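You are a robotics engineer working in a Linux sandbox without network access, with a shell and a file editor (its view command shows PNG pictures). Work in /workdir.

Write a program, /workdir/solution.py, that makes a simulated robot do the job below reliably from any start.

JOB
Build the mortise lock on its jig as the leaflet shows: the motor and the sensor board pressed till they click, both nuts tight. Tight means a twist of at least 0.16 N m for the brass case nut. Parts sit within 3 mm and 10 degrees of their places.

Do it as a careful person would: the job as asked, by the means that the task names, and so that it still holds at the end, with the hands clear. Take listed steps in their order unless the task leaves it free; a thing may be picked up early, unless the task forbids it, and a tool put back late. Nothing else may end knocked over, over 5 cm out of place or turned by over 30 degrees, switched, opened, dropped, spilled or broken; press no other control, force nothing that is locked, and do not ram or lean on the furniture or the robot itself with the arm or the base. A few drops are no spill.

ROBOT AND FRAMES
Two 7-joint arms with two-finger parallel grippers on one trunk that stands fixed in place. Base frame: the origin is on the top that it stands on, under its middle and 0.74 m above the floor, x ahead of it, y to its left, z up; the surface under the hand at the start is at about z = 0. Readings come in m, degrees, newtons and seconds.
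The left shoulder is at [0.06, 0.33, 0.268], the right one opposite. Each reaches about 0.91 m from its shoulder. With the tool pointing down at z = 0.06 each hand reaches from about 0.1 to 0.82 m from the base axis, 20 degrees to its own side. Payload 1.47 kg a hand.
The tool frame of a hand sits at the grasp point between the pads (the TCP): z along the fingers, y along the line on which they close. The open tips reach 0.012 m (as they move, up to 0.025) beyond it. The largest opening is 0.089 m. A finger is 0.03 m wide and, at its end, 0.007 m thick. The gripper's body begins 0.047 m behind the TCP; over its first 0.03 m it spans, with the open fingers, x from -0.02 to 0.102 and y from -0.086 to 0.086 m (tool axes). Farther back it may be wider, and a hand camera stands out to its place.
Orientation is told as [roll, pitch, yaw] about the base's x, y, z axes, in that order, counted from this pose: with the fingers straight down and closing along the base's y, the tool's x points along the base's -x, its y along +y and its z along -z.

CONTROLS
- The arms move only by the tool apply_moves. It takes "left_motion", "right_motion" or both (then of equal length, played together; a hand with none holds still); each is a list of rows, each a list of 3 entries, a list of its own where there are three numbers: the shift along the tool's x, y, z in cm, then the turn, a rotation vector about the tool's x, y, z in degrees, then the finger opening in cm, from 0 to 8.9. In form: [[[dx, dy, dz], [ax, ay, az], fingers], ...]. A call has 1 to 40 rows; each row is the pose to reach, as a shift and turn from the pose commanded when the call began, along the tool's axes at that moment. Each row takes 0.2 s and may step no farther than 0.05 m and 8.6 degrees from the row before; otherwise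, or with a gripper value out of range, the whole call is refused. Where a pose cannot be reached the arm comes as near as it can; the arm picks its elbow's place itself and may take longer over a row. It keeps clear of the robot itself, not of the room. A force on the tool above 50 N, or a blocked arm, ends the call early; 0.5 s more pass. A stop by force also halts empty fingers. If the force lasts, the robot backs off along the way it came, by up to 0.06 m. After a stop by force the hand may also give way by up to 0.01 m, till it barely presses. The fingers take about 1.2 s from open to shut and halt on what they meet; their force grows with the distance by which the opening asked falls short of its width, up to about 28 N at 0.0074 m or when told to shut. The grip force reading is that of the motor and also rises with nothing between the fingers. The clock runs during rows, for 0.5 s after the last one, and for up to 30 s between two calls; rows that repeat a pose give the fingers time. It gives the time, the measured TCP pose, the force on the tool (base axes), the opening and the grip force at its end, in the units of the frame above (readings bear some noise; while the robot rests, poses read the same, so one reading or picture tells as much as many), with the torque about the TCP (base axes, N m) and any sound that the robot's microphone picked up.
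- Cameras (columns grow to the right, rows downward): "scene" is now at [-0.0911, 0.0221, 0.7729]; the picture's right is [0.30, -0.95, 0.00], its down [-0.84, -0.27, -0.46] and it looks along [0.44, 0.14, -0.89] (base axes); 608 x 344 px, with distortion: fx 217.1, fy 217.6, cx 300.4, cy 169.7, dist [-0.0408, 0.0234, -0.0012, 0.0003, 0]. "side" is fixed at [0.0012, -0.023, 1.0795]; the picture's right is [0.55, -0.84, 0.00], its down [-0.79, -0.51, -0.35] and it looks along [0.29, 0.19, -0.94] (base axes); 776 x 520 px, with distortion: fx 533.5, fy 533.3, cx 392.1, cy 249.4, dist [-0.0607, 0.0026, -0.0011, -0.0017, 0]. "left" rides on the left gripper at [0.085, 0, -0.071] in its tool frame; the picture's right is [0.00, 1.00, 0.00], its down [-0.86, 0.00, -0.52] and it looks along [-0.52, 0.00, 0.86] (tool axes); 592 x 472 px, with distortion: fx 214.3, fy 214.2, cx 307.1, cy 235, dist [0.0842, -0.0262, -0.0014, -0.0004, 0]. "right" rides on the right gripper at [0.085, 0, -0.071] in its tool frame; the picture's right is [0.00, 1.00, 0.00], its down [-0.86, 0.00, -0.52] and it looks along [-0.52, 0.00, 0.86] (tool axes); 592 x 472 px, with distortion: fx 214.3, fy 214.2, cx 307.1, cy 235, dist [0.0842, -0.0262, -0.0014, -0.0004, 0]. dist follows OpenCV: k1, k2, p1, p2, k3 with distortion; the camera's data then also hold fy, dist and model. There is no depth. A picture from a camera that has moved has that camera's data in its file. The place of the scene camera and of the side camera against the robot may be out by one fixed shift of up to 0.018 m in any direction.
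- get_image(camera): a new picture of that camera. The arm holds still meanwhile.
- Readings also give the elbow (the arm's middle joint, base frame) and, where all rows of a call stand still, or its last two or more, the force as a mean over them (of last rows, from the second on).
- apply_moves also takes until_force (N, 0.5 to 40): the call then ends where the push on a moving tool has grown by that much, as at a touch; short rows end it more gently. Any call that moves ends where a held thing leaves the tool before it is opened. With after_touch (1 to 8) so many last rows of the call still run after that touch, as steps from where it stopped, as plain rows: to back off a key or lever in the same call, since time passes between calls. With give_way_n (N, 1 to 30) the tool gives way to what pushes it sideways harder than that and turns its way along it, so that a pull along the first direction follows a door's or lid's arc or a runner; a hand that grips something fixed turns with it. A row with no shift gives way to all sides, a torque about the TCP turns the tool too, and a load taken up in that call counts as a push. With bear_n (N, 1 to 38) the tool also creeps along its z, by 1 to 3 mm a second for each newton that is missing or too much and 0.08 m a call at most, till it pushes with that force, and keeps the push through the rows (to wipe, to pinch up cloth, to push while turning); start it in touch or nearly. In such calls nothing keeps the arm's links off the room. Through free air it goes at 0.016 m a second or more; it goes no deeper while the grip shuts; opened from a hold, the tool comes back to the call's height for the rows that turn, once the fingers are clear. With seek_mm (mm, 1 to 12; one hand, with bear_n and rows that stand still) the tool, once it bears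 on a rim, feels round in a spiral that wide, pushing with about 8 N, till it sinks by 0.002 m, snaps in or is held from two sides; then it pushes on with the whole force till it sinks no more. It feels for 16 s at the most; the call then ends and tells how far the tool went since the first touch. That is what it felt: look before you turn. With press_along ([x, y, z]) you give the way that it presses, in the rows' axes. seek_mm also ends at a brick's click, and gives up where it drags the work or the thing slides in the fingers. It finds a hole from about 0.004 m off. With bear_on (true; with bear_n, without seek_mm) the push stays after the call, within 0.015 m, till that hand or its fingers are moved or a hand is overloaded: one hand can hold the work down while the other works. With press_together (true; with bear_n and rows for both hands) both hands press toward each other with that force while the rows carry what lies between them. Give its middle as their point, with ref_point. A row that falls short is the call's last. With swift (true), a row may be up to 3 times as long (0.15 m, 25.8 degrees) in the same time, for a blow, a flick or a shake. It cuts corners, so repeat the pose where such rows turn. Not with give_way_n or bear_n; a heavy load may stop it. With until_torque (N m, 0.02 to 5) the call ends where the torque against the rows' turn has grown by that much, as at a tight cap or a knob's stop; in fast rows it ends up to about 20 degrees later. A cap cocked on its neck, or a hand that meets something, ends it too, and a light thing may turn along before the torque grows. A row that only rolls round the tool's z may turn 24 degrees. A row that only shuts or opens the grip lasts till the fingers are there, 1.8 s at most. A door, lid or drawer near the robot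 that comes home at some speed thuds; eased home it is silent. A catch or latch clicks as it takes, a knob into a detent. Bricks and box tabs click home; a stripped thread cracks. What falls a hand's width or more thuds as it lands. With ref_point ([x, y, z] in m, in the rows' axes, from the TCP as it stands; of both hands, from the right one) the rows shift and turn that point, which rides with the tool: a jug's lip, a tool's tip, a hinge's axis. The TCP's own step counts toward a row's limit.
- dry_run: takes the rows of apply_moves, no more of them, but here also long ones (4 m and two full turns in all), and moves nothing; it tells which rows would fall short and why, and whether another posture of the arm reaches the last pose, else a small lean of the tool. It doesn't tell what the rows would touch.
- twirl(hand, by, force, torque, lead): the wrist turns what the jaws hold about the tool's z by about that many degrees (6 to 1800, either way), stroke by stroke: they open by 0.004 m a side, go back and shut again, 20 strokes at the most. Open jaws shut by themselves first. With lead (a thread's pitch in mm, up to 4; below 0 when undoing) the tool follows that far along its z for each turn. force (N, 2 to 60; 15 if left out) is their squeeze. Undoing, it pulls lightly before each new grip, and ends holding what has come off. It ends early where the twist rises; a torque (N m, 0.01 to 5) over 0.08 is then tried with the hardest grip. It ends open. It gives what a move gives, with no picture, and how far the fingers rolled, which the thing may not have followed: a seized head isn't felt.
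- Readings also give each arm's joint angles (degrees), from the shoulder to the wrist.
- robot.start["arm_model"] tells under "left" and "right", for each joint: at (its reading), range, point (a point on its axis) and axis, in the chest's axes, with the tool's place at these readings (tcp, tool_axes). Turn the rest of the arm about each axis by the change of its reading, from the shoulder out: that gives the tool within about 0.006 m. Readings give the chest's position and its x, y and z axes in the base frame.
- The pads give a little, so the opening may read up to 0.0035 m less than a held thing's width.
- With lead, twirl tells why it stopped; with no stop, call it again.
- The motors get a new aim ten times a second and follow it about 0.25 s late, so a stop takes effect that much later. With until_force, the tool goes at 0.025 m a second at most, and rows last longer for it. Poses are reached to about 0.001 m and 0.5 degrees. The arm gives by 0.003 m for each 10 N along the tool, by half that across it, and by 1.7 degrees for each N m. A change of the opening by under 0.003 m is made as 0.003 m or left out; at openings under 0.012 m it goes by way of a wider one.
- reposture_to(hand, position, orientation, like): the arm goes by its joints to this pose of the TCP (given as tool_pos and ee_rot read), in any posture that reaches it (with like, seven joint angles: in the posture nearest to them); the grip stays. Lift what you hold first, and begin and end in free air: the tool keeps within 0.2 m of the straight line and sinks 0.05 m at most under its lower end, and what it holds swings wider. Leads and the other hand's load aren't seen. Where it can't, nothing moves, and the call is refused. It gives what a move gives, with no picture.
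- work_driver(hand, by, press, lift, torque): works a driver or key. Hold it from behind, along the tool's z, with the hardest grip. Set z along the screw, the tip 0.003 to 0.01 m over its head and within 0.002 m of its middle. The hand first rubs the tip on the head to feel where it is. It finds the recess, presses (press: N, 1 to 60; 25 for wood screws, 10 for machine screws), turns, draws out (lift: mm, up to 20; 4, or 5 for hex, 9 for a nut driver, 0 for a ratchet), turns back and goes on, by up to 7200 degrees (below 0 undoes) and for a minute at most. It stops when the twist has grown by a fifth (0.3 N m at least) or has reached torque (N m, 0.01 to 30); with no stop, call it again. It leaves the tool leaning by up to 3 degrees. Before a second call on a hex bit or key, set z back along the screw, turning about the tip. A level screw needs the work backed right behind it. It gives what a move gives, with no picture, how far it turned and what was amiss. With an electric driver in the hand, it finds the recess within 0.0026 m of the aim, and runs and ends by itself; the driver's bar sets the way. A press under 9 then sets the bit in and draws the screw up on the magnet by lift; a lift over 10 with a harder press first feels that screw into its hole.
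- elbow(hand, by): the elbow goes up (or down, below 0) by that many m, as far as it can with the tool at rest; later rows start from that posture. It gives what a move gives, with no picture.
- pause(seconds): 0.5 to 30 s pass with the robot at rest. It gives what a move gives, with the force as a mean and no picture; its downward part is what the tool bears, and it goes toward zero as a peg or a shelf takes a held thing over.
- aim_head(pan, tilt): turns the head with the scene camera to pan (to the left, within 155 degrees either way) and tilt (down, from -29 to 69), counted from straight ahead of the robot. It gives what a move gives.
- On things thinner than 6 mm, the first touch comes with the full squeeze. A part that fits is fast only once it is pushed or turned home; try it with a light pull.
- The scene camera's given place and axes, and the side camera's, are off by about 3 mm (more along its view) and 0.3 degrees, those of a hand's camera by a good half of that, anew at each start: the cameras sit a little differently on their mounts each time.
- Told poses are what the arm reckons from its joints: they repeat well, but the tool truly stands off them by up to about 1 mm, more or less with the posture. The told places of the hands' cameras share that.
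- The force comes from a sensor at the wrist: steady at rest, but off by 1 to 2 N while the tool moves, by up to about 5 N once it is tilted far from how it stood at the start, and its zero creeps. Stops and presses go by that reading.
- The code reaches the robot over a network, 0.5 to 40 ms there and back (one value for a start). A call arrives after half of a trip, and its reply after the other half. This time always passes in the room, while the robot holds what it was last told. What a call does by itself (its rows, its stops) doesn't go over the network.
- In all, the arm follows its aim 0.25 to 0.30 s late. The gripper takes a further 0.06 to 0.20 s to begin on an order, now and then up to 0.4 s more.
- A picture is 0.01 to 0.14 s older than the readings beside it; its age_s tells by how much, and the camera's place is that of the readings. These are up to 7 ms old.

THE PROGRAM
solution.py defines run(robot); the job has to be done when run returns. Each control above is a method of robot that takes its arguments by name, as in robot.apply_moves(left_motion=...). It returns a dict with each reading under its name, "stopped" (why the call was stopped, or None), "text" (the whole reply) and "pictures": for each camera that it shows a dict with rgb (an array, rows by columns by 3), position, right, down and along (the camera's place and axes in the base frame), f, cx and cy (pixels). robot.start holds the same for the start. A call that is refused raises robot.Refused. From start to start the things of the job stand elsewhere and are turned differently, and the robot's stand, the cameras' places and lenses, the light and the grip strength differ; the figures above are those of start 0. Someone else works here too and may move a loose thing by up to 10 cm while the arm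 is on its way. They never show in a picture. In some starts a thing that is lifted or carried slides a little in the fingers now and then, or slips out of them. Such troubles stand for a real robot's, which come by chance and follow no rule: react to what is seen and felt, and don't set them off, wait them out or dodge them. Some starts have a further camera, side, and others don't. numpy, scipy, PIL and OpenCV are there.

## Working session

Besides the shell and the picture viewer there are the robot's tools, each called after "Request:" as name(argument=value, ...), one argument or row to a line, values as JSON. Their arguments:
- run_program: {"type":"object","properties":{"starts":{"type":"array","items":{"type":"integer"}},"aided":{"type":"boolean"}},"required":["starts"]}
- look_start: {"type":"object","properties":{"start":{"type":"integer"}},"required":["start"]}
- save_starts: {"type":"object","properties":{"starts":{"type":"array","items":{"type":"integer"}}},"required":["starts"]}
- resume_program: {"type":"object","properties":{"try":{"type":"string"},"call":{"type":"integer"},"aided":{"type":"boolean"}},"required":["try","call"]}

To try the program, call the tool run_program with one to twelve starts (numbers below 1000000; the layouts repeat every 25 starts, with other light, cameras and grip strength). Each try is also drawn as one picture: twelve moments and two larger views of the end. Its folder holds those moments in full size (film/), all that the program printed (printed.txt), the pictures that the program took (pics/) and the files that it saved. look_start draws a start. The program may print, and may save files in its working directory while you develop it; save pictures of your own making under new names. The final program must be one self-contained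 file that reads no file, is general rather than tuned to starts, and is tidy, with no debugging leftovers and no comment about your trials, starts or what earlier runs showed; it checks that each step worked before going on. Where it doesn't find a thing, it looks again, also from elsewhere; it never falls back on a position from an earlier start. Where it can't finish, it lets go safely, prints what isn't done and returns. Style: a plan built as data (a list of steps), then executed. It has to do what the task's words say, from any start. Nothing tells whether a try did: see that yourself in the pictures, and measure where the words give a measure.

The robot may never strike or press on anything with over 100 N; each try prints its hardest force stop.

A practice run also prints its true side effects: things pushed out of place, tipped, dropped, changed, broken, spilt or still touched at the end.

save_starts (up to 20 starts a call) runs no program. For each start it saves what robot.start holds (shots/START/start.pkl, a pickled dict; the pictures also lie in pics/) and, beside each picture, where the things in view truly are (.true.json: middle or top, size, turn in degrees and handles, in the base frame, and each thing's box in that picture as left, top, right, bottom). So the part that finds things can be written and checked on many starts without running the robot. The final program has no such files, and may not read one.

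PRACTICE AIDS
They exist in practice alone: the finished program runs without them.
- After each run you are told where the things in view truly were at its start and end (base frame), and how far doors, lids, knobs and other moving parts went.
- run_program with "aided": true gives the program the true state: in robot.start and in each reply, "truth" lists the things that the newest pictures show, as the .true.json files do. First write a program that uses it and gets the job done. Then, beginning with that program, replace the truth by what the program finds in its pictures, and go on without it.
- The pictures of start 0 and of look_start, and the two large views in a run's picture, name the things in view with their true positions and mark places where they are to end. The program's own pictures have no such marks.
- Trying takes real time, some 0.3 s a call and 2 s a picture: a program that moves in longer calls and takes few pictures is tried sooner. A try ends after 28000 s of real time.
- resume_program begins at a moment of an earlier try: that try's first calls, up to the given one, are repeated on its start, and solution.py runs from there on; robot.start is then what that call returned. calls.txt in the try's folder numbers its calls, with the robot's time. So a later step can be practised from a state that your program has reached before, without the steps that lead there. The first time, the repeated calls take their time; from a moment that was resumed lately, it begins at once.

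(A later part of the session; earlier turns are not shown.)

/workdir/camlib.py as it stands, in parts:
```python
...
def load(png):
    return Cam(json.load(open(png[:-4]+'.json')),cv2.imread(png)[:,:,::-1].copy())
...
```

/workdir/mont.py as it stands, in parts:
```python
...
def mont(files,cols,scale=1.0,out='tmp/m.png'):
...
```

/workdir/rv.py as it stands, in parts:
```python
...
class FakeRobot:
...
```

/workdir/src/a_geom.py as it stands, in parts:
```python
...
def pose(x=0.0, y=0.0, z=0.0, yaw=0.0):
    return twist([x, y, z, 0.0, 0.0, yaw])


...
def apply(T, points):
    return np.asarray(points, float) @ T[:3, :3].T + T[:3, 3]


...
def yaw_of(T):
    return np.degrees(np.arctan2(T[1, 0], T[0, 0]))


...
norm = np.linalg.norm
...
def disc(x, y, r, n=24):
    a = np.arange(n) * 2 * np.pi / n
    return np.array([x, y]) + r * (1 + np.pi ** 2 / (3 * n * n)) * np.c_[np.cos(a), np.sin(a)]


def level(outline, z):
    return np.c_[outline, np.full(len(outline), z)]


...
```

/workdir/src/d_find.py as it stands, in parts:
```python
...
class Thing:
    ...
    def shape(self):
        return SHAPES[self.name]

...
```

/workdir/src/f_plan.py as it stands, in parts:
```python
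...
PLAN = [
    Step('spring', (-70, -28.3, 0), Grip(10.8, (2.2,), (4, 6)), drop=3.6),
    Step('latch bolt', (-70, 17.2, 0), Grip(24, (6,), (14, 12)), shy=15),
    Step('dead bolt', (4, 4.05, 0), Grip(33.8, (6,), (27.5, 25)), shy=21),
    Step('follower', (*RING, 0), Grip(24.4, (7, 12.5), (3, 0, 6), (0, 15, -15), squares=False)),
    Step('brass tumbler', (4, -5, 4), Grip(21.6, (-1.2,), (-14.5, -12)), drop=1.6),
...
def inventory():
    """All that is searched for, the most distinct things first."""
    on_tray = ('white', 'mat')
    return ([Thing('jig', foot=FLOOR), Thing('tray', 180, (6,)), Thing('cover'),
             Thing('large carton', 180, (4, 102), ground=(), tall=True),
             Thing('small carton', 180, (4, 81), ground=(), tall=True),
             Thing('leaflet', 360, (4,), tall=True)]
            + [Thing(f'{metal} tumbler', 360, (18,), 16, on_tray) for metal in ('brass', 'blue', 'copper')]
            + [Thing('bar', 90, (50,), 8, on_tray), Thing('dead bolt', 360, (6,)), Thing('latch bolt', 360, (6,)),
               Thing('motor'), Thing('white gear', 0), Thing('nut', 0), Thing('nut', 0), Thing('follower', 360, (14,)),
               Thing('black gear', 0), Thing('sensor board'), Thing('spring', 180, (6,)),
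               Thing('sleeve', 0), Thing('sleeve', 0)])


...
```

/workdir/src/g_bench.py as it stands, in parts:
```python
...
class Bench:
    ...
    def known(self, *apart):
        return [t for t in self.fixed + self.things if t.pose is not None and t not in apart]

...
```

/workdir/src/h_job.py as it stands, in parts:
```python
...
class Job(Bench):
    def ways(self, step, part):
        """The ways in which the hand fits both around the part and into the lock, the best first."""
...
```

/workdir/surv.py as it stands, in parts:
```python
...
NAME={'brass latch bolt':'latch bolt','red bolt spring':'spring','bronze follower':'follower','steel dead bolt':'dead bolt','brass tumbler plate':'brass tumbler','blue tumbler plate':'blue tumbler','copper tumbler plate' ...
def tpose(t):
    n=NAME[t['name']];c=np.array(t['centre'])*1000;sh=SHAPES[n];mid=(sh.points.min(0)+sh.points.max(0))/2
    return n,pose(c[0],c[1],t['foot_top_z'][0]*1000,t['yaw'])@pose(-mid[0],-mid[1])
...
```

```bash
cd /workdir && cat dev.py rv.py surv.py mont.py && ls runs && ls runs/008* && ls runs/008*/film && cat runs/008*/trace.txt | tail -80
```

```text
import glob,pickle
for f in sorted(glob.glob('/workdir/src/*.py')): exec(compile(open(f).read(),f,'exec'))
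from mont import mont
JIG=SHAPES['jig']
TR=[]
def trace(*a): TR.append(a)
np.set_printoptions(precision=2,suppress=True,linewidth=200)
def draw(view,shape,T,scale=3,pad=25,sites=True,roi=None,size=None):
    C=inv(view.pose)@T
    s=Sites(view,shape,C,2.0,spacing=3.0)
    uv=view.project(apply(C,shape.points))
    x0,y0=np.maximum(uv.min(0)-pad,0).astype(int);x1,y1=np.minimum(uv.max(0)+pad,[view.width,view.height]).astype(int)
    if roi: x0,y0,x1,y1=roi
    if size: scale=size/max(x1-x0,y1-y0,1)
    if x1-x0<2 or y1-y0<2: return np.zeros((10,10,3),np.uint8)
    im=cv2.resize(view.rgb[y0:y1,x0:x1,::-1].astype(np.uint8),None,fx=scale,fy=scale,interpolation=cv2.INTER_CUBIC)
    if sites:
        for p in s.uv:
            q=(p-[x0,y0]+0.5)*scale-0.5
            cv2.circle(im,(int(q[0]*16),int(q[1]*16)),16,(255,0,255),-1,cv2.LINE_AA,4)
    return im
def static_mask(rgbs):
    sd=np.std(np.array(rgbs,np.float32),0).mean(2); mean=np.mean(rgbs,(0,3))
    m=(np.max(rgbs,(0,3))<95); m[405:]=1
    m=cv2.dilate(cv2.morphologyEx(m.astype(np.uint8),cv2.MORPH_CLOSE,np.ones((25,25))),np.ones((9,9)))
    return (1-m).astype(np.uint8)
def model_fit(build,params,views,T0,poseprior,fixed=(),sig=1.5,iters=(5,3,2,2,2),perview=(0.15,0.05),verbose=True):
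    """joint fit of model parameters, object pose and small per-view corrections"""
    names=[k for k in params if k not in fixed];P=dict(params);T=T0.copy();nv=len(views);D=np.zeros((nv,6));Tt=np.zeros(6)
    for width in iters:
        shape=Shape(build(P));n=len(names)+6+6*nv
        dV=[(np.concatenate([p.points for p in build({**P,k:P[k]+0.02})])-shape.points) for k in names]
        Js=[];S=[]
        for vi,v in enumerate(views):
            C=twist(D[vi])@inv(v.pose)@T
            s=Sites(v,shape,C,width);S.append(s);J=np.zeros((len(s.t),n))
            for k,dv in enumerate(dV):
                dp=dv[shape.i[s.edge]]*(1-s.t[:,None])+dv[shape.j[s.edge]]*s.t[:,None]
                if np.any(dp): J[:,k]=((v.project(apply(C,s.points+dp))-s.uv)*s.normal).sum(1)/0.02
            for k,d in enumerate(0.02*np.eye(6)):
                J[:,len(names)+k]=s.shift(C@twist(d))/0.02
                J[:,len(names)+6+6*vi+k]=s.shift(twist(d)@C)/0.02
            Js.append(J)
        J=np.concatenate(Js);off=np.concatenate([s.offset for s in S]);st=np.concatenate([s.strength for s in S]);ln=np.concatenate([s.length for s in S])
        prior=np.r_[[sig]*len(names),np.maximum(poseprior,1e-3),([perview[0]]*3+[perview[1]]*3)*nv]
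        cur=np.r_[[P[k]-params[k] for k in names],Tt,D.ravel()];x=np.zeros(n)
        for sigma in np.geomspace(width/2,0.55,8):
            miss=off-(J@x)[:,None];like=st*np.exp(-0.5*(miss/sigma)**2);share=like/(like.sum(1,keepdims=True)+0.25);w=ln/5/sigma**2
            H=(J.T*w*share.sum(1))@J+np.diag(prior**-2.)
            x=x+np.linalg.solve(H,J.T@(w*(share*miss).sum(1))-(x+cur)/prior**2)
        for k,nm in enumerate(names):P[nm]+=x[k]
        T=T@twist(x[len(names):len(names)+6]);Tt+=x[len(names):len(names)+6];D+=x[len(names)+6:].reshape(nv,6)
    sd=np.sqrt(np.diag(np.linalg.inv(H)))
    match=(st*np.exp(-0.5*(miss/0.7)**2)).max(1)@ln/ln.sum()
    if verbose:
        print('match',round(match,3),'pose',untwist(T))
        print(', '.join(f'{k}={P[k]:.2f}'+(f'(±{sd[i]:.1f})' if sd[i]>0.12 else '') for i,k in enumerate(names)))
    return P,T,D
from dev import *
import json,os
class A: pass
def load_views(run):
    d=glob.glob(f'/workdir/runs/{run}*')[0];meta=pickle.load(open(d+'/views.pkl','rb'))
    fs=[f for f in sorted(glob.glob(d+'/pics/*.png'),key=lambda f:int(os.path.basename(f).split('_')[0])) if not os.path.basename(f).startswith('000') and ('left' in f or 'right' in f)]
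    V=[None]
    for m,f in zip(meta,fs[len(fs)-len(meta):] if len(fs)>len(meta)+1 else fs):
        j=json.load(open(f[:-4]+'.json'));j['rgb']=cv2.imread(f)[:,:,::-1];v=View(j);v.told=m['told'];v.focal=m['focal'];v.centre=m['centre'];v.dist=m['dist']
        v.m=m;v.file=f;v.index=m['index'];v.tool=m['tool'];v.pose=v.told@m['mount'];v.arm=A();v.arm.held=None;v.arm.side=m['side']
        v.free[int(v.centre[1]+0.73*v.focal[1]):]=0
        for fg in finger_poses(m['span'] if m['held'] else m['opening']): cover_up(v,v.free,FINGER_SHAPE,v.tool@fg,5 if np.allclose(m['mount'],np.eye(4)) else 1)
        V.append(v)
    return V
def bgr(v): return v.rgb[:,:,::-1].astype(np.uint8)
class FakeRobot:
    def __init__(s): s.start=pickle.load(open('/workdir/shots/0/start.pkl','rb'))
def load_job(path):
    st=pickle.load(open(path,'rb'));job=Job(FakeRobot())
    job.__dict__.update({k:v for k,v in st['job'].items() if k!='robot'})
    for t,d in zip(job.things,st['things']): t.__dict__.update(d)
    for arm,d in zip(job.arms,st['arms']): arm.__dict__.update({k:v for k,v in d.items() if k!='robot'})
    job.fitted={job.things[i]:T for i,T in st['fitted'].items()};job.working=None if st['working'] is None else job.arms[st['working']]
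    return job,PLAN[st['index']]
def gaps(job,tool,opening,apart=()):
    sk=hand_skin(opening);P=apply(tool,sk[:,:3]);out=[]
    for t in job.known(*apart):
        g=t.clearance(P)-sk[:,3]
        if g.min()<6: out.append((t.name,round(float(g.min()),1),sk[g.argmin(),:3].round(0).tolist()))
    return out
from dev import *
mask=np.load('tmp/mask.npy')
NAME={'brass latch bolt':'latch bolt','red bolt spring':'spring','bronze follower':'follower','steel dead bolt':'dead bolt','brass tumbler plate':'brass tumbler','blue tumbler plate':'blue tumbler','copper tumbler plate':'copper tumbler','large white gear':'white gear','small black gear':'black gear','yellow spacer sleeve':'sleeve','mortise case cover':'cover','square handle bar':'bar','brass case nut':'nut','worm drive motor':'motor','bolt sensor board':'sensor board'}
def tpose(t):
    n=NAME[t['name']];c=np.array(t['centre'])*1000;sh=SHAPES[n];mid=(sh.points.min(0)+sh.points.max(0))/2
    return n,pose(c[0],c[1],t['foot_top_z'][0]*1000,t['yaw'])@pose(-mid[0],-mid[1])
def load_run(k,run='006'):
    L=pickle.load(open(f'runs/{run}_start{k}/log.pkl','rb'));V=[];tr={}
    for c in L:
        v=View(c);v.tag=c['tag'];v.side=c['side'];v.tool=c['T']
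        if c['side'] in('left','right'):v.free=mask
        V.append(v)
        for t in c['truth']:
            if t['name'] in NAME: tr[(t['name'],tuple(t['centre']))]=tpose(t)
    for side in ('right','left'):
        vs=[v for v in V if v.side==side and v.tag=='jig']
        fs=[fit_pose(JIG,vs,pose(304+dx,170+dy,15,-90),[5,5,2,0,0,1],10) for dx in (-8,0,8) for dy in (-16,-8,0,8,16)]
        J=max(fs,key=lambda f:f.match).pose;J[2,3]=15
        f=fit_edges(JIG,vs,lambda x:[twist(x[6:])@inv(v.told)@J@twist(x[:6]) for v in vs],[3,3,.01,.05,.05,1,2,2,2,.25,.25,.25],8)
        f=fit_edges(JIG,vs,lambda x:[twist(x[6:])@inv(v.told)@J@twist(x[:6]) for v in vs],[3,3,.01,.05,.05,1,2,2,2,.25,.25,.25],4,start=f.x)
        J=J@twist(f.x[:6]);print(k,side,untwist(J),f.x[6:],round(f.match,2))
        for v in V:
            if v.side==side:v.pose=v.told@inv(twist(f.x[6:]))
    return V,list(tr.values()),J
if __name__=='__main__':
    for k in (1,7,8,9):
        V,tr,J=load_run(k)
        pickle.dump(([v.pose for v in V],tr,J),open(f'tmp/surv{k}.pkl','wb'))
import sys,cv2,numpy as np
def mont(files,cols,scale=1.0,out='tmp/m.png'):
    ims=[cv2.imread(f) if isinstance(f,str) else f for f in files]
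    ims=[i for i in ims if i is not None]
    ims=[cv2.resize(i,None,fx=scale,fy=scale,interpolation=cv2.INTER_CUBIC if scale>1 else cv2.INTER_AREA) for i in ims]
    h=max(i.shape[0] for i in ims);w=max(i.shape[1] for i in ims)
    rows=(len(ims)+cols-1)//cols
    M=np.zeros((rows*h,cols*w,3),np.uint8)
    for k,i in enumerate(ims):
        M[k//cols*h:k//cols*h+i.shape[0],k%cols*w:k%cols*w+i.shape[1]]=i
    cv2.imwrite(out,M)
if __name__=='__main__':
    mont(sys.argv[4:],int(sys.argv[2]),float(sys.argv[3]),sys.argv[1])
002_start0
003_start0
004_start0
005_start8
006_start1
006_start7
006_start8
006_start9
007_start1
008_start1
calls.txt
film
film.png
fit_01_spring.jpg
fit_02_latch_bolt.jpg
pics
printed.txt
solution.py
state_0065.pkl
state_0096.pkl
state_0125.pkl
trace.txt
views.pkl
00_0s.png
01_13s.png
02_28s.png
03_43s.png
04_54s.png
05_78s.png
06_94s.png
07_111s.png
08_124s.png
09_139s.png
10_157s.png
11_173s.png
[65 99s] refound white gear (0.59, array([ 265.29, -196.52,    0.  ,    0.  ,   -0.  ]))
[65 99s] refound nut (0.55, array([197.79,  67.68,   0.  ,   0.  ,  -0.  ]))
[65 99s] refound nut (0.45, array([388.56, -81.5 ,   0.  ,   0.  ,   0.  ]))
[65 99s] refound follower (0.53, array([189.02, 147.8 ,  -0.  ,   0.  , -74.54]))
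[65 99s] refound black gear (0.43, array([ 396.14, -171.3 ,    0.  ,    0.  ,   -0.  ]))
[65 99s] refound sensor board (0.44, array([ 304.75,   -2.6 ,   -0.  ,    0.  , -146.1 ]))
[65 99s] refound spring (0.71, array([280.92, 469.26,  -0.  ,   0.  ,  36.97]))
[65 99s] refound sleeve (0.79, array([186.54, 494.97,  -0.  ,   0.  ,   0.  ]))
[65 99s] refound sleeve (0.69, array([407.95, 256.61,  -0.  ,   0.  ,  -0.  ]))
[65 99s] ===== 0 spring 0 cpu 13
[66 105s]   play right 23   [ 329.3  -399.9   250.9   165.1     0.14] miss [-0.7   0.08 -0.9  -0.1 ] F [ 0.5  0.2 -0.3] w 88.8
[68 106s] way left cost 3.79 open 20.8 [278.51 472.45  27.08 -53.03   0.  ] [ 280.04  239.26   42.25 -179.85    0.23]
[69 107s]    extra apply_moves {'left_mean force': [0.32, 0.03, 0.18], 'right_mean force': [0.44, 0.06, -0.24]}
[71 110s]   play left 10   [317.2  420.    57.3  -53.1    0.14] miss [-0.18 -0.64 -0.22  0.07] F [ 0.3 -0.1 -0.1] w 20.8
[74 112s]   play left 3   [278.8 472.   56.8 -53.1   0.1] miss [-0.54 -0.04  0.28  0.07] F [0.1 0.1 0. ] w 20.8
[75 112s] see spring m 0.68 c 0.89 [281.01 468.52  -0.74   0.01  37.76] d [-0.37 -0.65 -0.74  0.01  0.    0.79] err [   0.01   -1.48   -1.24 -179.24    0.  ]
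[76 114s]   play left 8 {'until_force': 4.0}  [278.5 471.9  32.4 -52.1   0.1] miss [ 0.21  0.08 -0.05 -0.14] F [ 0.2 -0.2  0.3] w 20.8
[77 116s]   play left 5 {'until_force': 4.0}  [278.8 471.8  26.7 -52.1   0.1] miss [-0.05  0.26 -0.35 -0.14] F [ 0.  -0.1  0.1] w 20.8
[78 117s]    extra apply_moves {'left_mean force': [0.08, -0.1, 0.13], 'right_mean force': [0.49, 0.09, -0.1]}
[78 117s] gripped 11.2 of 10.8 [ 0.1 -0.2  0.2] 27.9
[79 117s] held m 0.60 n 28 [-0.31 -0.09 -0.03 -0.    0.    0.39] err [  0.3   -0.64  -1.21 179.51   2.  ]
[80 119s]   play left 4   [278.7 472.   34.5 -52.1   0.1] miss [ 0.18  0.23 -0.05 -0.1 ] F [ 0.1  0.  -0.2] w 11.2
[81 120s]   play left 3   [278.4 471.3  56.8 -52.1   0.1] miss [-0.19 -0.43 -0.35 -0.1 ] F [ 0.4 -0.1 -0.1] w 11.2
[83 124s]   play left 17   [ 215.8   238.3    80.1  -179.5     0.22] miss [ 0.67  0.3  -0.6   0.04] F [ 0.   0.1 -0.2] w 11.2
[86 126s]   play left 3   [ 280.8   240.     80.1  -179.5     0.14] miss [ 0.68 -0.79 -0.61  0.04] F [ 0.2 -0.2  0.1] w 11.2
[87 126s] jig m 0.69 [304.08 169.88  15.28  -0.09  -0.14 -89.78]
[87 126s] held m 0.72 n 28 [-0.45  0.01 -0.34  0.    0.13 -0.01] err [ -0.86   0.03  -0.37 179.12   2.  ]
[88 132s]   play left 24 {'until_force': 4.0}  [ 280.4   239.8    46.1  -179.4     0.22] miss [ 0.22 -0.08 -0.45  0.  ] F [ 0.2 -0.2 -0.1] w 11.2
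[88 132s] lowered False [-0.03  0.19  4.06 -0.1   0.05 -0.  ] [ 0.2 -0.2 -0.1]
[89 133s]    extra apply_moves {'left_mean force': [0.27, -0.18, -0.07], 'right_mean force': [0.64, 0.06, -0.06]}
[90 134s]   play left 4   [ 280.3   239.7    51.6  -179.5     0.22] miss [0.04 0.05 0.18 0.1 ] F [ 0.4  0.  -0.1] w 15.2
[91 135s]   play left 3   [ 280.2   239.6    78.4  -179.5     0.22] miss [-0.15  0.16 -0.67  0.07] F [ 0.1 -0.1 -0.2] w 15.2
[92 137s]    extra apply_moves {'left_mean force': [0.13, -0.18, -0.15], 'right_mean force': [0.63, 0.02, -0.03]}
[93 138s]    extra apply_moves {'left_mean force': [0.11, -0.18, -0.15], 'right_mean force': [0.61, 0.02, -0.03]}
[93 138s]   play left 2   [ 280.2   239.6    78.3  -179.5     0.22] miss [-0.11  0.11 -0.37  0.05] F [-0.1 -0.1 -0.2] w 50.0
[95 139s]   play left 3   [ 215.4   238.9    77.9  -179.4     0.14] miss [ 0.09  0.19  0.23 -0.05] F [ 0.3  0.4 -0.2] w 50.0
[96 139s] jig m 0.69 [304.   169.82  15.38  -0.11  -0.04 -89.78]
[96 139s] check spring m 0.62 [1.07 0.81 0.04 0.66 0.43 0.05] err [  -0.82   -0.39   -0.17 -179.73   22.  ]
[96 139s] ===== 1 latch bolt 0 cpu 14
[97 139s] way left cost 3.18 open 34 [420.13 208.76  30.92 -90.91   0.  ] [ 334.95  240.     46.16 -179.78    0.1 ]
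[98 140s]    extra apply_moves {'left_mean force': [0.31, -0.14, -0.06], 'right_mean force': [0.68, 0.01, 0.08]}
[100 144s]   play left 15   [419.  144.3  60.4 -90.8   0.1] miss [ 0.53 -0.1   0.52 -0.11] F [ 0.2  0.2 -0.1] w 34.0
[103 146s]   play left 3   [419.4  208.8   61.   -90.8    0.14] miss [ 0.03 -0.73 -0.08 -0.11] F [ 0.2 -0.2 -0.3] w 34.0
[104 146s] see latch bolt m 0.67 c 0.99 [418.6  194.37   1.22   0.27  -0.53] d [-1.3  -0.4   1.22  0.27 -0.02  0.38] err [-0.4  -0.66  0.52  0.47  0.  ]
[105 148s]   play left 7 {'until_force': 4.0}  [418.8 209.1  37.6 -90.4   0.1] miss [ 0.73  0.06  0.54 -0.13] F [ 0.2 -0.2  0.3] w 34.0
[106 149s]   play left 4 {'until_force': 4.0}  [418.9 207.8  32.1 -90.4   0.1] miss [-0.57  0.17  0.04 -0.13] F [0.3 0.1 0. ] w 34.0
[107 151s]    extra apply_moves {'left_mean force': [0.06, 0.04, 1.62], 'right_mean force': [0.66, 0.05, 0.17]}
[107 151s] gripped 24.0 of 24 [0.8 0.  1.8] 27.8
[108 151s] held m 0.67 n 338 [ 0.03 -0.58  0.07  0.01  0.05  0.09] err [-0.46 -0.6   0.44  0.51  0.  ]
[109 152s]   play left 4   [418.7 208.3  40.6 -90.4   0.1] miss [ 0.1  -0.08 -0.47 -0.09] F [ 0.3 -0.1 -0.8] w 24.0
[110 153s]   play left 3   [419.1 208.8  62.6 -90.4   0.1] miss [ 0.6   0.33 -0.47 -0.09] F [ 0.3 -0.2 -1. ] w 24.0
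[112 157s]   play left 15   [ 269.7  239.2   84.9 -179.8    0.2] miss [ 0.11 -0.19 -0.85  0.11] F [ 0.4 -0.3 -0.9] w 24.0
[115 160s]   play left 3   [ 334.6  239.8   84.2 -179.8    0.2] miss [ 0.01 -0.43 -0.2   0.11] F [-0.2 -0.1 -1. ] w 24.0
[116 160s] jig m 0.62 [304.17 169.46  15.    -0.03   0.01 -89.8 ]
[116 160s] held m 0.59 n 333 [-0.23  0.17  0.19  0.    0.62 -0.22] err [-0.32  0.14  0.45  0.33  0.  ]
[117 166s]    extra apply_moves {'stopped in row 28 (left hand)': "the force on the tool changed by as much as was asked; the commanded pose now lies on the row's line, as far along as the tool got"}
[117 166s]   play left 28 {'until_force': 4.0} stopped in row 28 (left hand): the force on the tool changed by as much as was asked; the commanded pose now lies on the row's line, as far along as the tool got [ 336.    239.     48.3  -179.8     0.76] miss [ 0.72  0.15 -2.9  -0.13] F [ 0.  -0.1  0.1] w 24.0
[117 166s] lowered True [0.01 0.74 1.4  0.   0.33 0.13] [ 0.  -0.1  0.1]
[118 167s]    extra apply_moves {'left_mean force': [0.05, -0.4, 0.02], 'right_mean force': [0.23, 0.22, 0.14]}
[119 168s]   play left 4   [ 335.8   239.     55.1  -179.8     0.76] miss [-0.28 -0.04 -0.8  -0.  ] F [ 0.2 -0.2 -0.2] w 28.4
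[120 169s]   play left 3   [ 335.6   239.1    80.4  -179.8     0.76] miss [-0.71 -0.26  0.15 -0.  ] F [ 0.2 -0.2  0.1] w 28.4
[121 170s]    extra apply_moves {'left_mean force': [0.13, -0.18, 0.11], 'right_mean force': [0.19, 0.22, 0.17]}
[122 172s]    extra apply_moves {'left_mean force': [0.1, -0.16, 0.13], 'right_mean force': [0.2, 0.21, 0.19]}
[122 172s]   play left 2   [ 335.6   239.     80.3  -179.8     0.76] miss [-0.49 -0.08  0.2  -0.  ] F [0.1 0.  0.2] w 50.4
[124 173s]   play left 3   [ 270.5   239.5    81.6  -179.8     0.76] miss [-0.6  -0.81 -0.3  -0.  ] F [ 0.3 -0.3  0.1] w 50.4
[125 173s] jig m 0.64 [304.11 169.37  15.04  -0.08  -0.02 -89.73]
[125 173s] check latch bolt m 0.63 [ 0.48  0.28  0.8  -0.21  0.01 -0.03] err [-0.71 -0.02  0.04  0.24  0.  ]
[125 173s] ===== 2 dead bolt 0 cpu 14
[125 173s] Traceback (most recent call last):
  File "solution.py", line 1370, in run
    del PLAN[STOP:]; _run(robot)
                     ~~~~^^^^^^^
  File "solution.py", line 1274, in run
    job.build(step)
    ~~~~~~~~~^^^^^^
  File "solution.py", line 1262, in build
    raise Setback(f'no way to take the {part.name}')
<run_path>.Setback: no way to take the dead bolt

[125 173s] end cpu 14
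```

View /workdir/start0/pics/000_side.png

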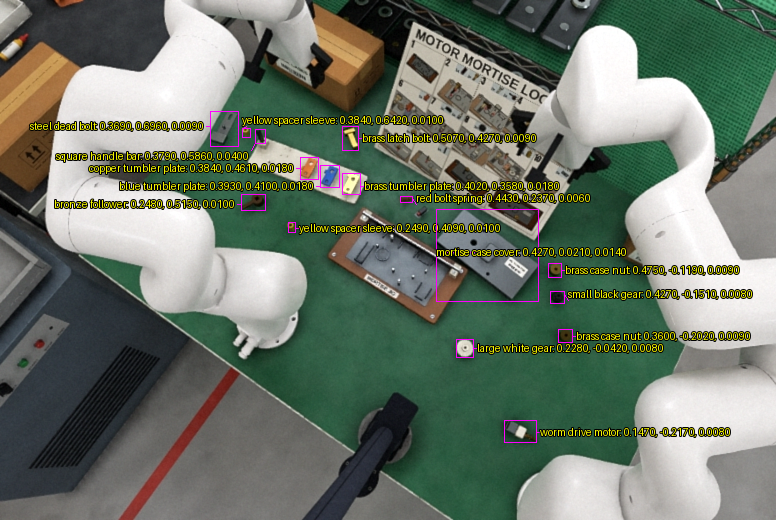

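```bash
cd /workdir && ls -t tmp | head -60; cat leaf.py | head -30; ls shots
```

```text
m.png
m2.png
col.pkl
surv9.pkl
surv8.pkl
surv7.pkl
surv1.pkl
he0.pkl
mask.npy
mask.png
m3.png
g2.png
g1.png
jig2.pkl
jig.pkl
import cv2,glob,numpy as np
from camlib import *
fs=sorted(glob.glob('runs/002_start0/pics/0*_right.png'))[2:17]
C=[load(f) for f in fs]
def rect(c,bl,up,u0,u1,v0,v1,s):
    U,V=np.meshgrid(np.arange(u0,u1,s),np.arange(v1,v0,-s))
    P=bl+U[...,None]*np.array([0,-1,0])+V[...,None]*up
    uv=c.proj(P.reshape(-1,3)).reshape(*U.shape,2).astype(np.float32)
    return cv2.remap(c.rgb,uv[...,0],uv[...,1],cv2.INTER_LANCZOS4)[:,:,::-1]
bl=np.array([0.512,0.367,0.015]);up=np.array([0.54,0,0.842])
if __name__=='__main__':
    from mont import mont
    s=0.00014
    mont([rect(C[3],bl,up,0.085,0.175,0.165,0.265,s),rect(C[2],bl,up,0.165,0.255,0.165,0.265,s),rect(C[1],bl,up,0.245,0.335,0.165,0.265,s),rect(C[0],bl,up,0.325,0.415,0.165,0.265,s)],2,1,'tmp/m.png')
    mont([rect(C[6],bl,up,0.005,0.095,0.075,0.175,s),rect(C[6],bl,up,0.085,0.175,0.075,0.175,s),rect(C[7],bl,up,0.165,0.255,0.075,0.175,s),rect(C[8],bl,up,0.245,0.335,0.075,0.175,s)],2,1,'tmp/m2.png')
    s=0.00018
    mont([rect(C[9],bl,up,0.315,0.425,0.075,0.175,s),rect(C[13],bl,up,0.0,0.16,-0.02,0.085,s),rect(C[12],bl,up,0.15,0.29,-0.02,0.085,s),rect(C[11],bl,up,0.28,0.42,-0.02,0.085,s)],2,1,'tmp/m3.png')
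0
1
10
11
2
3
4
5
6
7
8
9
```

View /workdir/runs/008_start1/fit_02_latch_bolt.jpg

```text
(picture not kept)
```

```bash
cd /workdir && python leaf.py && python mont.py tmp/leaf.png 3 0.5 tmp/m.png tmp/m2.png tmp/m3.png && python -c "
import cv2;print(cv2.imread('tmp/leaf.png').shape)"; cat shots/1/pics/*side*.true.json 2>/dev/null | head -60; ls shots/1 shots/1/pics
```

```text
(715, 2667, 3)
{"time_s": 0.0, "things": [{"name": "brass latch bolt", "centre": [0.419, 0.195, 0.009], "size": [0.024, 0.062, 0.017], "yaw": -1.0, "tilt": 0, "foot_top_z": [0.0, 0.017], "box": [369, 240, 405, 259]}, {"name": "red bolt spring", "centre": [0.281, 0.47, 0.006], "size": [0.011, 0.026, 0.011], "yaw": -143.0, "tilt": 0, "foot_top_z": [0.0, 0.011], "box": [208, 274, 224, 285]}, {"name": "bronze follower", "centre": [0.186, 0.162, 0.01], "size": [0.052, 0.025, 0.019], "yaw": -75.0, "tilt": 0, "foot_top_z": [0.0, 0.019], "box": [350, 371, 383, 388]}, {"name": "steel dead bolt", "centre": [0.516, 0.524, 0.009], "size": [0.034, 0.088, 0.018], "yaw": -18.0, "tilt": 0, "foot_top_z": [0.0, 0.018], "box": [211, 142, 258, 178]}, {"name": "brass tumbler plate", "centre": [0.373, 0.371, 0.018], "size": [0.026, 0.048, 0.004], "yaw": -101.0, "tilt": 0, "foot_top_z": [0.016, 0.02], "box": [273, 232, 297, 260]}, {"name": "blue tumbler plate", "centre": [0.382, 0.422, 0.018], "size": [0.026, 0.048, 0.004], "yaw": -101.0, "tilt": 0, "foot_top_z": [0.016, 0.02], "box": [248, 221, 272, 248]}, {"name": "copper tumbler plate", "centre": [0.392, 0.473, 0.018], "size": [0.026, 0.048, 0.004], "yaw": -101.0, "tilt": 0, "foot_top_z": [0.016, 0.02], "box": [224, 209, 248, 235]}, {"name": "large white gear", "centre": [0.266, -0.197, 0.008], "size": [0.034, 0.034, 0.016], "yaw": 164.0, "tilt": 0, "foot_top_z":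 [0.0, 0.016], "box": [576, 381, 599, 403]}, {"name": "small black gear", "centre": [0.397, -0.172, 0.008], "size": [0.024, 0.024, 0.016], "yaw": 51.0, "tilt": 0, "foot_top_z": [0.0, 0.016], "box": [579, 308, 595, 324]}, {"name": "yellow spacer sleeve", "centre": [0.187, 0.495, 0.01], "size": [0.013, 0.013, 0.02], "yaw": 151.0, "tilt": 0, "foot_top_z": [0.0, 0.02], "box": [175, 319, 186, 330]}, {"name": "yellow spacer sleeve", "centre": [0.408, 0.256, 0.01], "size": [0.013, 0.013, 0.02], "yaw": -7.0, "tilt": 0, "foot_top_z": [0.0, 0.02], "box": [349, 241, 356, 252]}, {"name": "mortise case cover", "centre": [0.505, -0.193, 0.014], "size": [0.2, 0.097, 0.028], "yaw": 89.0, "tilt": 0, "foot_top_z": [0.0, 0.029], "box": [548, 222, 646, 297]}, {"name": "square handle bar", "centre": [0.433, 0.592, 0.04], "size": [0.008, 0.008, 0.064], "yaw": -101.0, "tilt": 0, "foot_top_z": [0.008, 0.072], "box": [172, 170, 185, 187]}, {"name": "brass case nut", "centre": [0.199, 0.068, 0.009], "size": [0.024, 0.024, 0.018], "yaw": -56.0, "tilt": 0, "foot_top_z": [0.0, 0.018], "box": [416, 379, 431, 396]}, {"name": "brass case nut", "centre": [0.389, -0.081, 0.009], "size": [0.024, 0.024, 0.018], "yaw": -87.0, "tilt": 0, "foot_top_z": [0.0, 0.018], "box": [528, 298, 544, 313]}, {"name": "worm drive motor", "centre": [0.458, 0.065, 0.008], "size": [0.02, 0.063, 0.016], "yaw": -12.0, "tilt": 0, "foot_top_z": [0.0, 0.016], "box": [447, 240, 480, 262]}]}shots/1:
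pics
start.pkl

shots/1/pics:
000_left.json
000_left.png
000_left.true.json
000_right.json
000_right.png
000_right.true.json
000_scene.json
000_scene.png
000_scene.true.json
000_side.json
000_side.png
000_side.true.json
```

View /workdir/tmp/leaf.png

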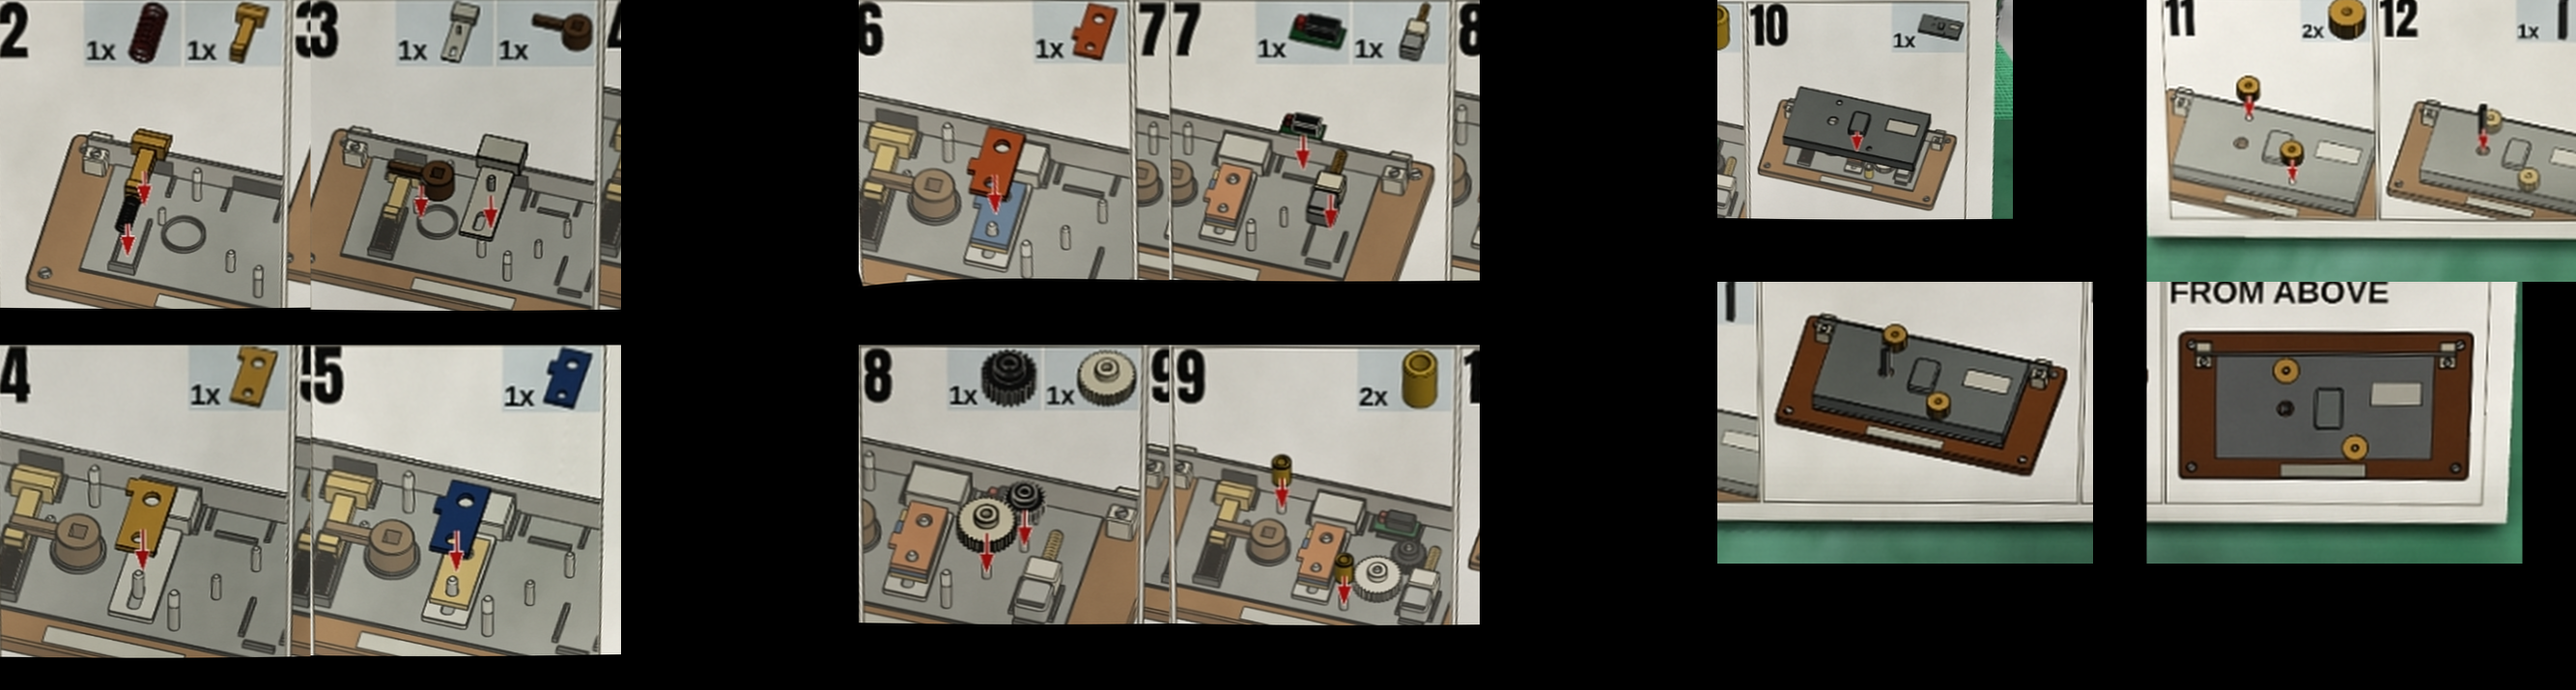

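```bash
cd /workdir && cat > lay.py <<'EOF'
from rv import *
from surv import NAME,tpose
def truth(k):
    tr={}
    for f in sorted(glob.glob(f'/workdir/shots/{k}/pics/*.true.json')):
        for t in json.load(open(f))['things']:
            if t['name'] in NAME: tr[(t['name'],tuple(t['centre']))]=tpose(t)
    return list(tr.values())
def job_of(k):
    job=Job(FakeRobot());tr=truth(k)
    by={}
    for n,T in tr: by.setdefault(n,[]).append(T)
    for t in job.things:
        if by.get(t.name): t.pose=by[t.name].pop()
    T={t.name:t for t in job.things}
    T['jig'].pose=pose(304,169.5,15,-90);T['large carton'].pose=pose(644,599,0,-92);T['small carton'].pose=pose(650,-300,0,-90);T['leaflet'].pose=pose(615,165,0,-90)
    if T['blue tumbler'].pose is not None:
        b=T['blue tumbler'].pose;bar=T['bar'].pose
        T['tray'].pose=pose(*b[:2,3],0,yaw_of(b))@pose(-45,0)
    return job
def plot(job,s=0.6,extra=()):
    im=np.full((int(900*s),int(1300*s),3),60,np.uint8)
    def px(P): return np.c_[(820-P[:,1])*s,(780-P[:,0])*s].astype(np.int32)
    col={'':(200,200,200),'black':(0,0,0),'grey':(130,130,130),'steel':(190,190,190),'white':(255,255,255),'print':(230,230,230),'brass':(40,170,210),'yellow':(0,230,250),'bronze':(40,80,130),'orange':(30,110,220),'card':(80,140,190),'red':(0,0,230),'blue':(230,80,0),'green':(0,160,0)}
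    for t in job.known():
        for p in t.shape.solids: cv2.fillConvexPoly(im,cv2.convexHull(px(apply(t.pose,p.points))),col[p.colour])
    for P,c in extra: cv2.polylines(im,[cv2.convexHull(px(P))],True,c,1)
    return im
if __name__=='__main__':
    ims=[]
    for k in range(12):
        job=job_of(k);out=[];ex=[]
        for step in PLAN:
            part=[t for t in job.things if t.name==step.part and t not in job.fitted][0]
            if part.pose is not None:
                w=job.ways(step,part)
                ok=[x for x in w if min(norm((part.pose@x.tool)[:2,3]-a.base) for a in job.arms)>205]
                if not ok or ok[0].cost>5: out.append((step.part,part.pose[:2,3].round().tolist(),round(ok[0].cost,1) if ok else None,len(w)));ex.append((apply(part.pose,level(disc(0,0,40),0)),(0,0,255) if not ok else (0,255,255)))
            job.fitted[part]=pose(*step.seat);part.old=part.pose;part.pose=job.jig.pose@pose(*step.seat)
        for p in job.fitted:p.pose=p.old
        print(k,out);im=plot(job,0.5,ex);cv2.putText(im,str(k),(5,20),0,0.7,(255,255,255),2);ims.append(im)
    mont(ims,3,1,'tmp/m.png')
EOF
time python lay.py
```

```text
0 [('latch bolt', [507.0, 427.0], np.float64(5.2), 2), ('motor', [147.0, -217.0], None, 9)]
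1 [('dead bolt', [516.0, 524.0], None, 0)]
2 [('latch bolt', [205.0, 382.0], None, 6), ('follower', [503.0, 485.0], None, 0)]
3 [('spring', [397.0, 246.0], None, 0), ('latch bolt', [200.0, 282.0], None, 4), ('black gear', [151.0, 203.0], None, 32), ('nut', [168.0, -225.0], None, 32)]
4 [('spring', [477.0, 364.0], np.float64(5.5), 8), ('dead bolt', [256.0, 405.0], None, 8), ('motor', [124.0, 248.0], None, 0)]
5 [('spring', [177.0, 272.0], None, 12), ('latch bolt', [172.0, 332.0], None, 0), ('sleeve', [227.0, 433.0], None, 96)]
6 [('follower', [210.0, 281.0], None, 52)]
7 [('spring', [152.0, 329.0], None, 0), ('latch bolt', [175.0, 238.0], None, 6)]
8 [('follower', [154.0, 230.0], None, 52)]
9 [('spring', [612.0, 433.0], None, 0), ('motor', [276.0, 18.0], None, 0)]
10 [('black gear', [176.0, 256.0], None, 32)]
11 [('latch bolt', [261.0, 365.0], None, 8), ('dead bolt', [516.0, 527.0], None, 0)]
real	2m20.460s
user	2m20.204s
sys	0m0.080s
```

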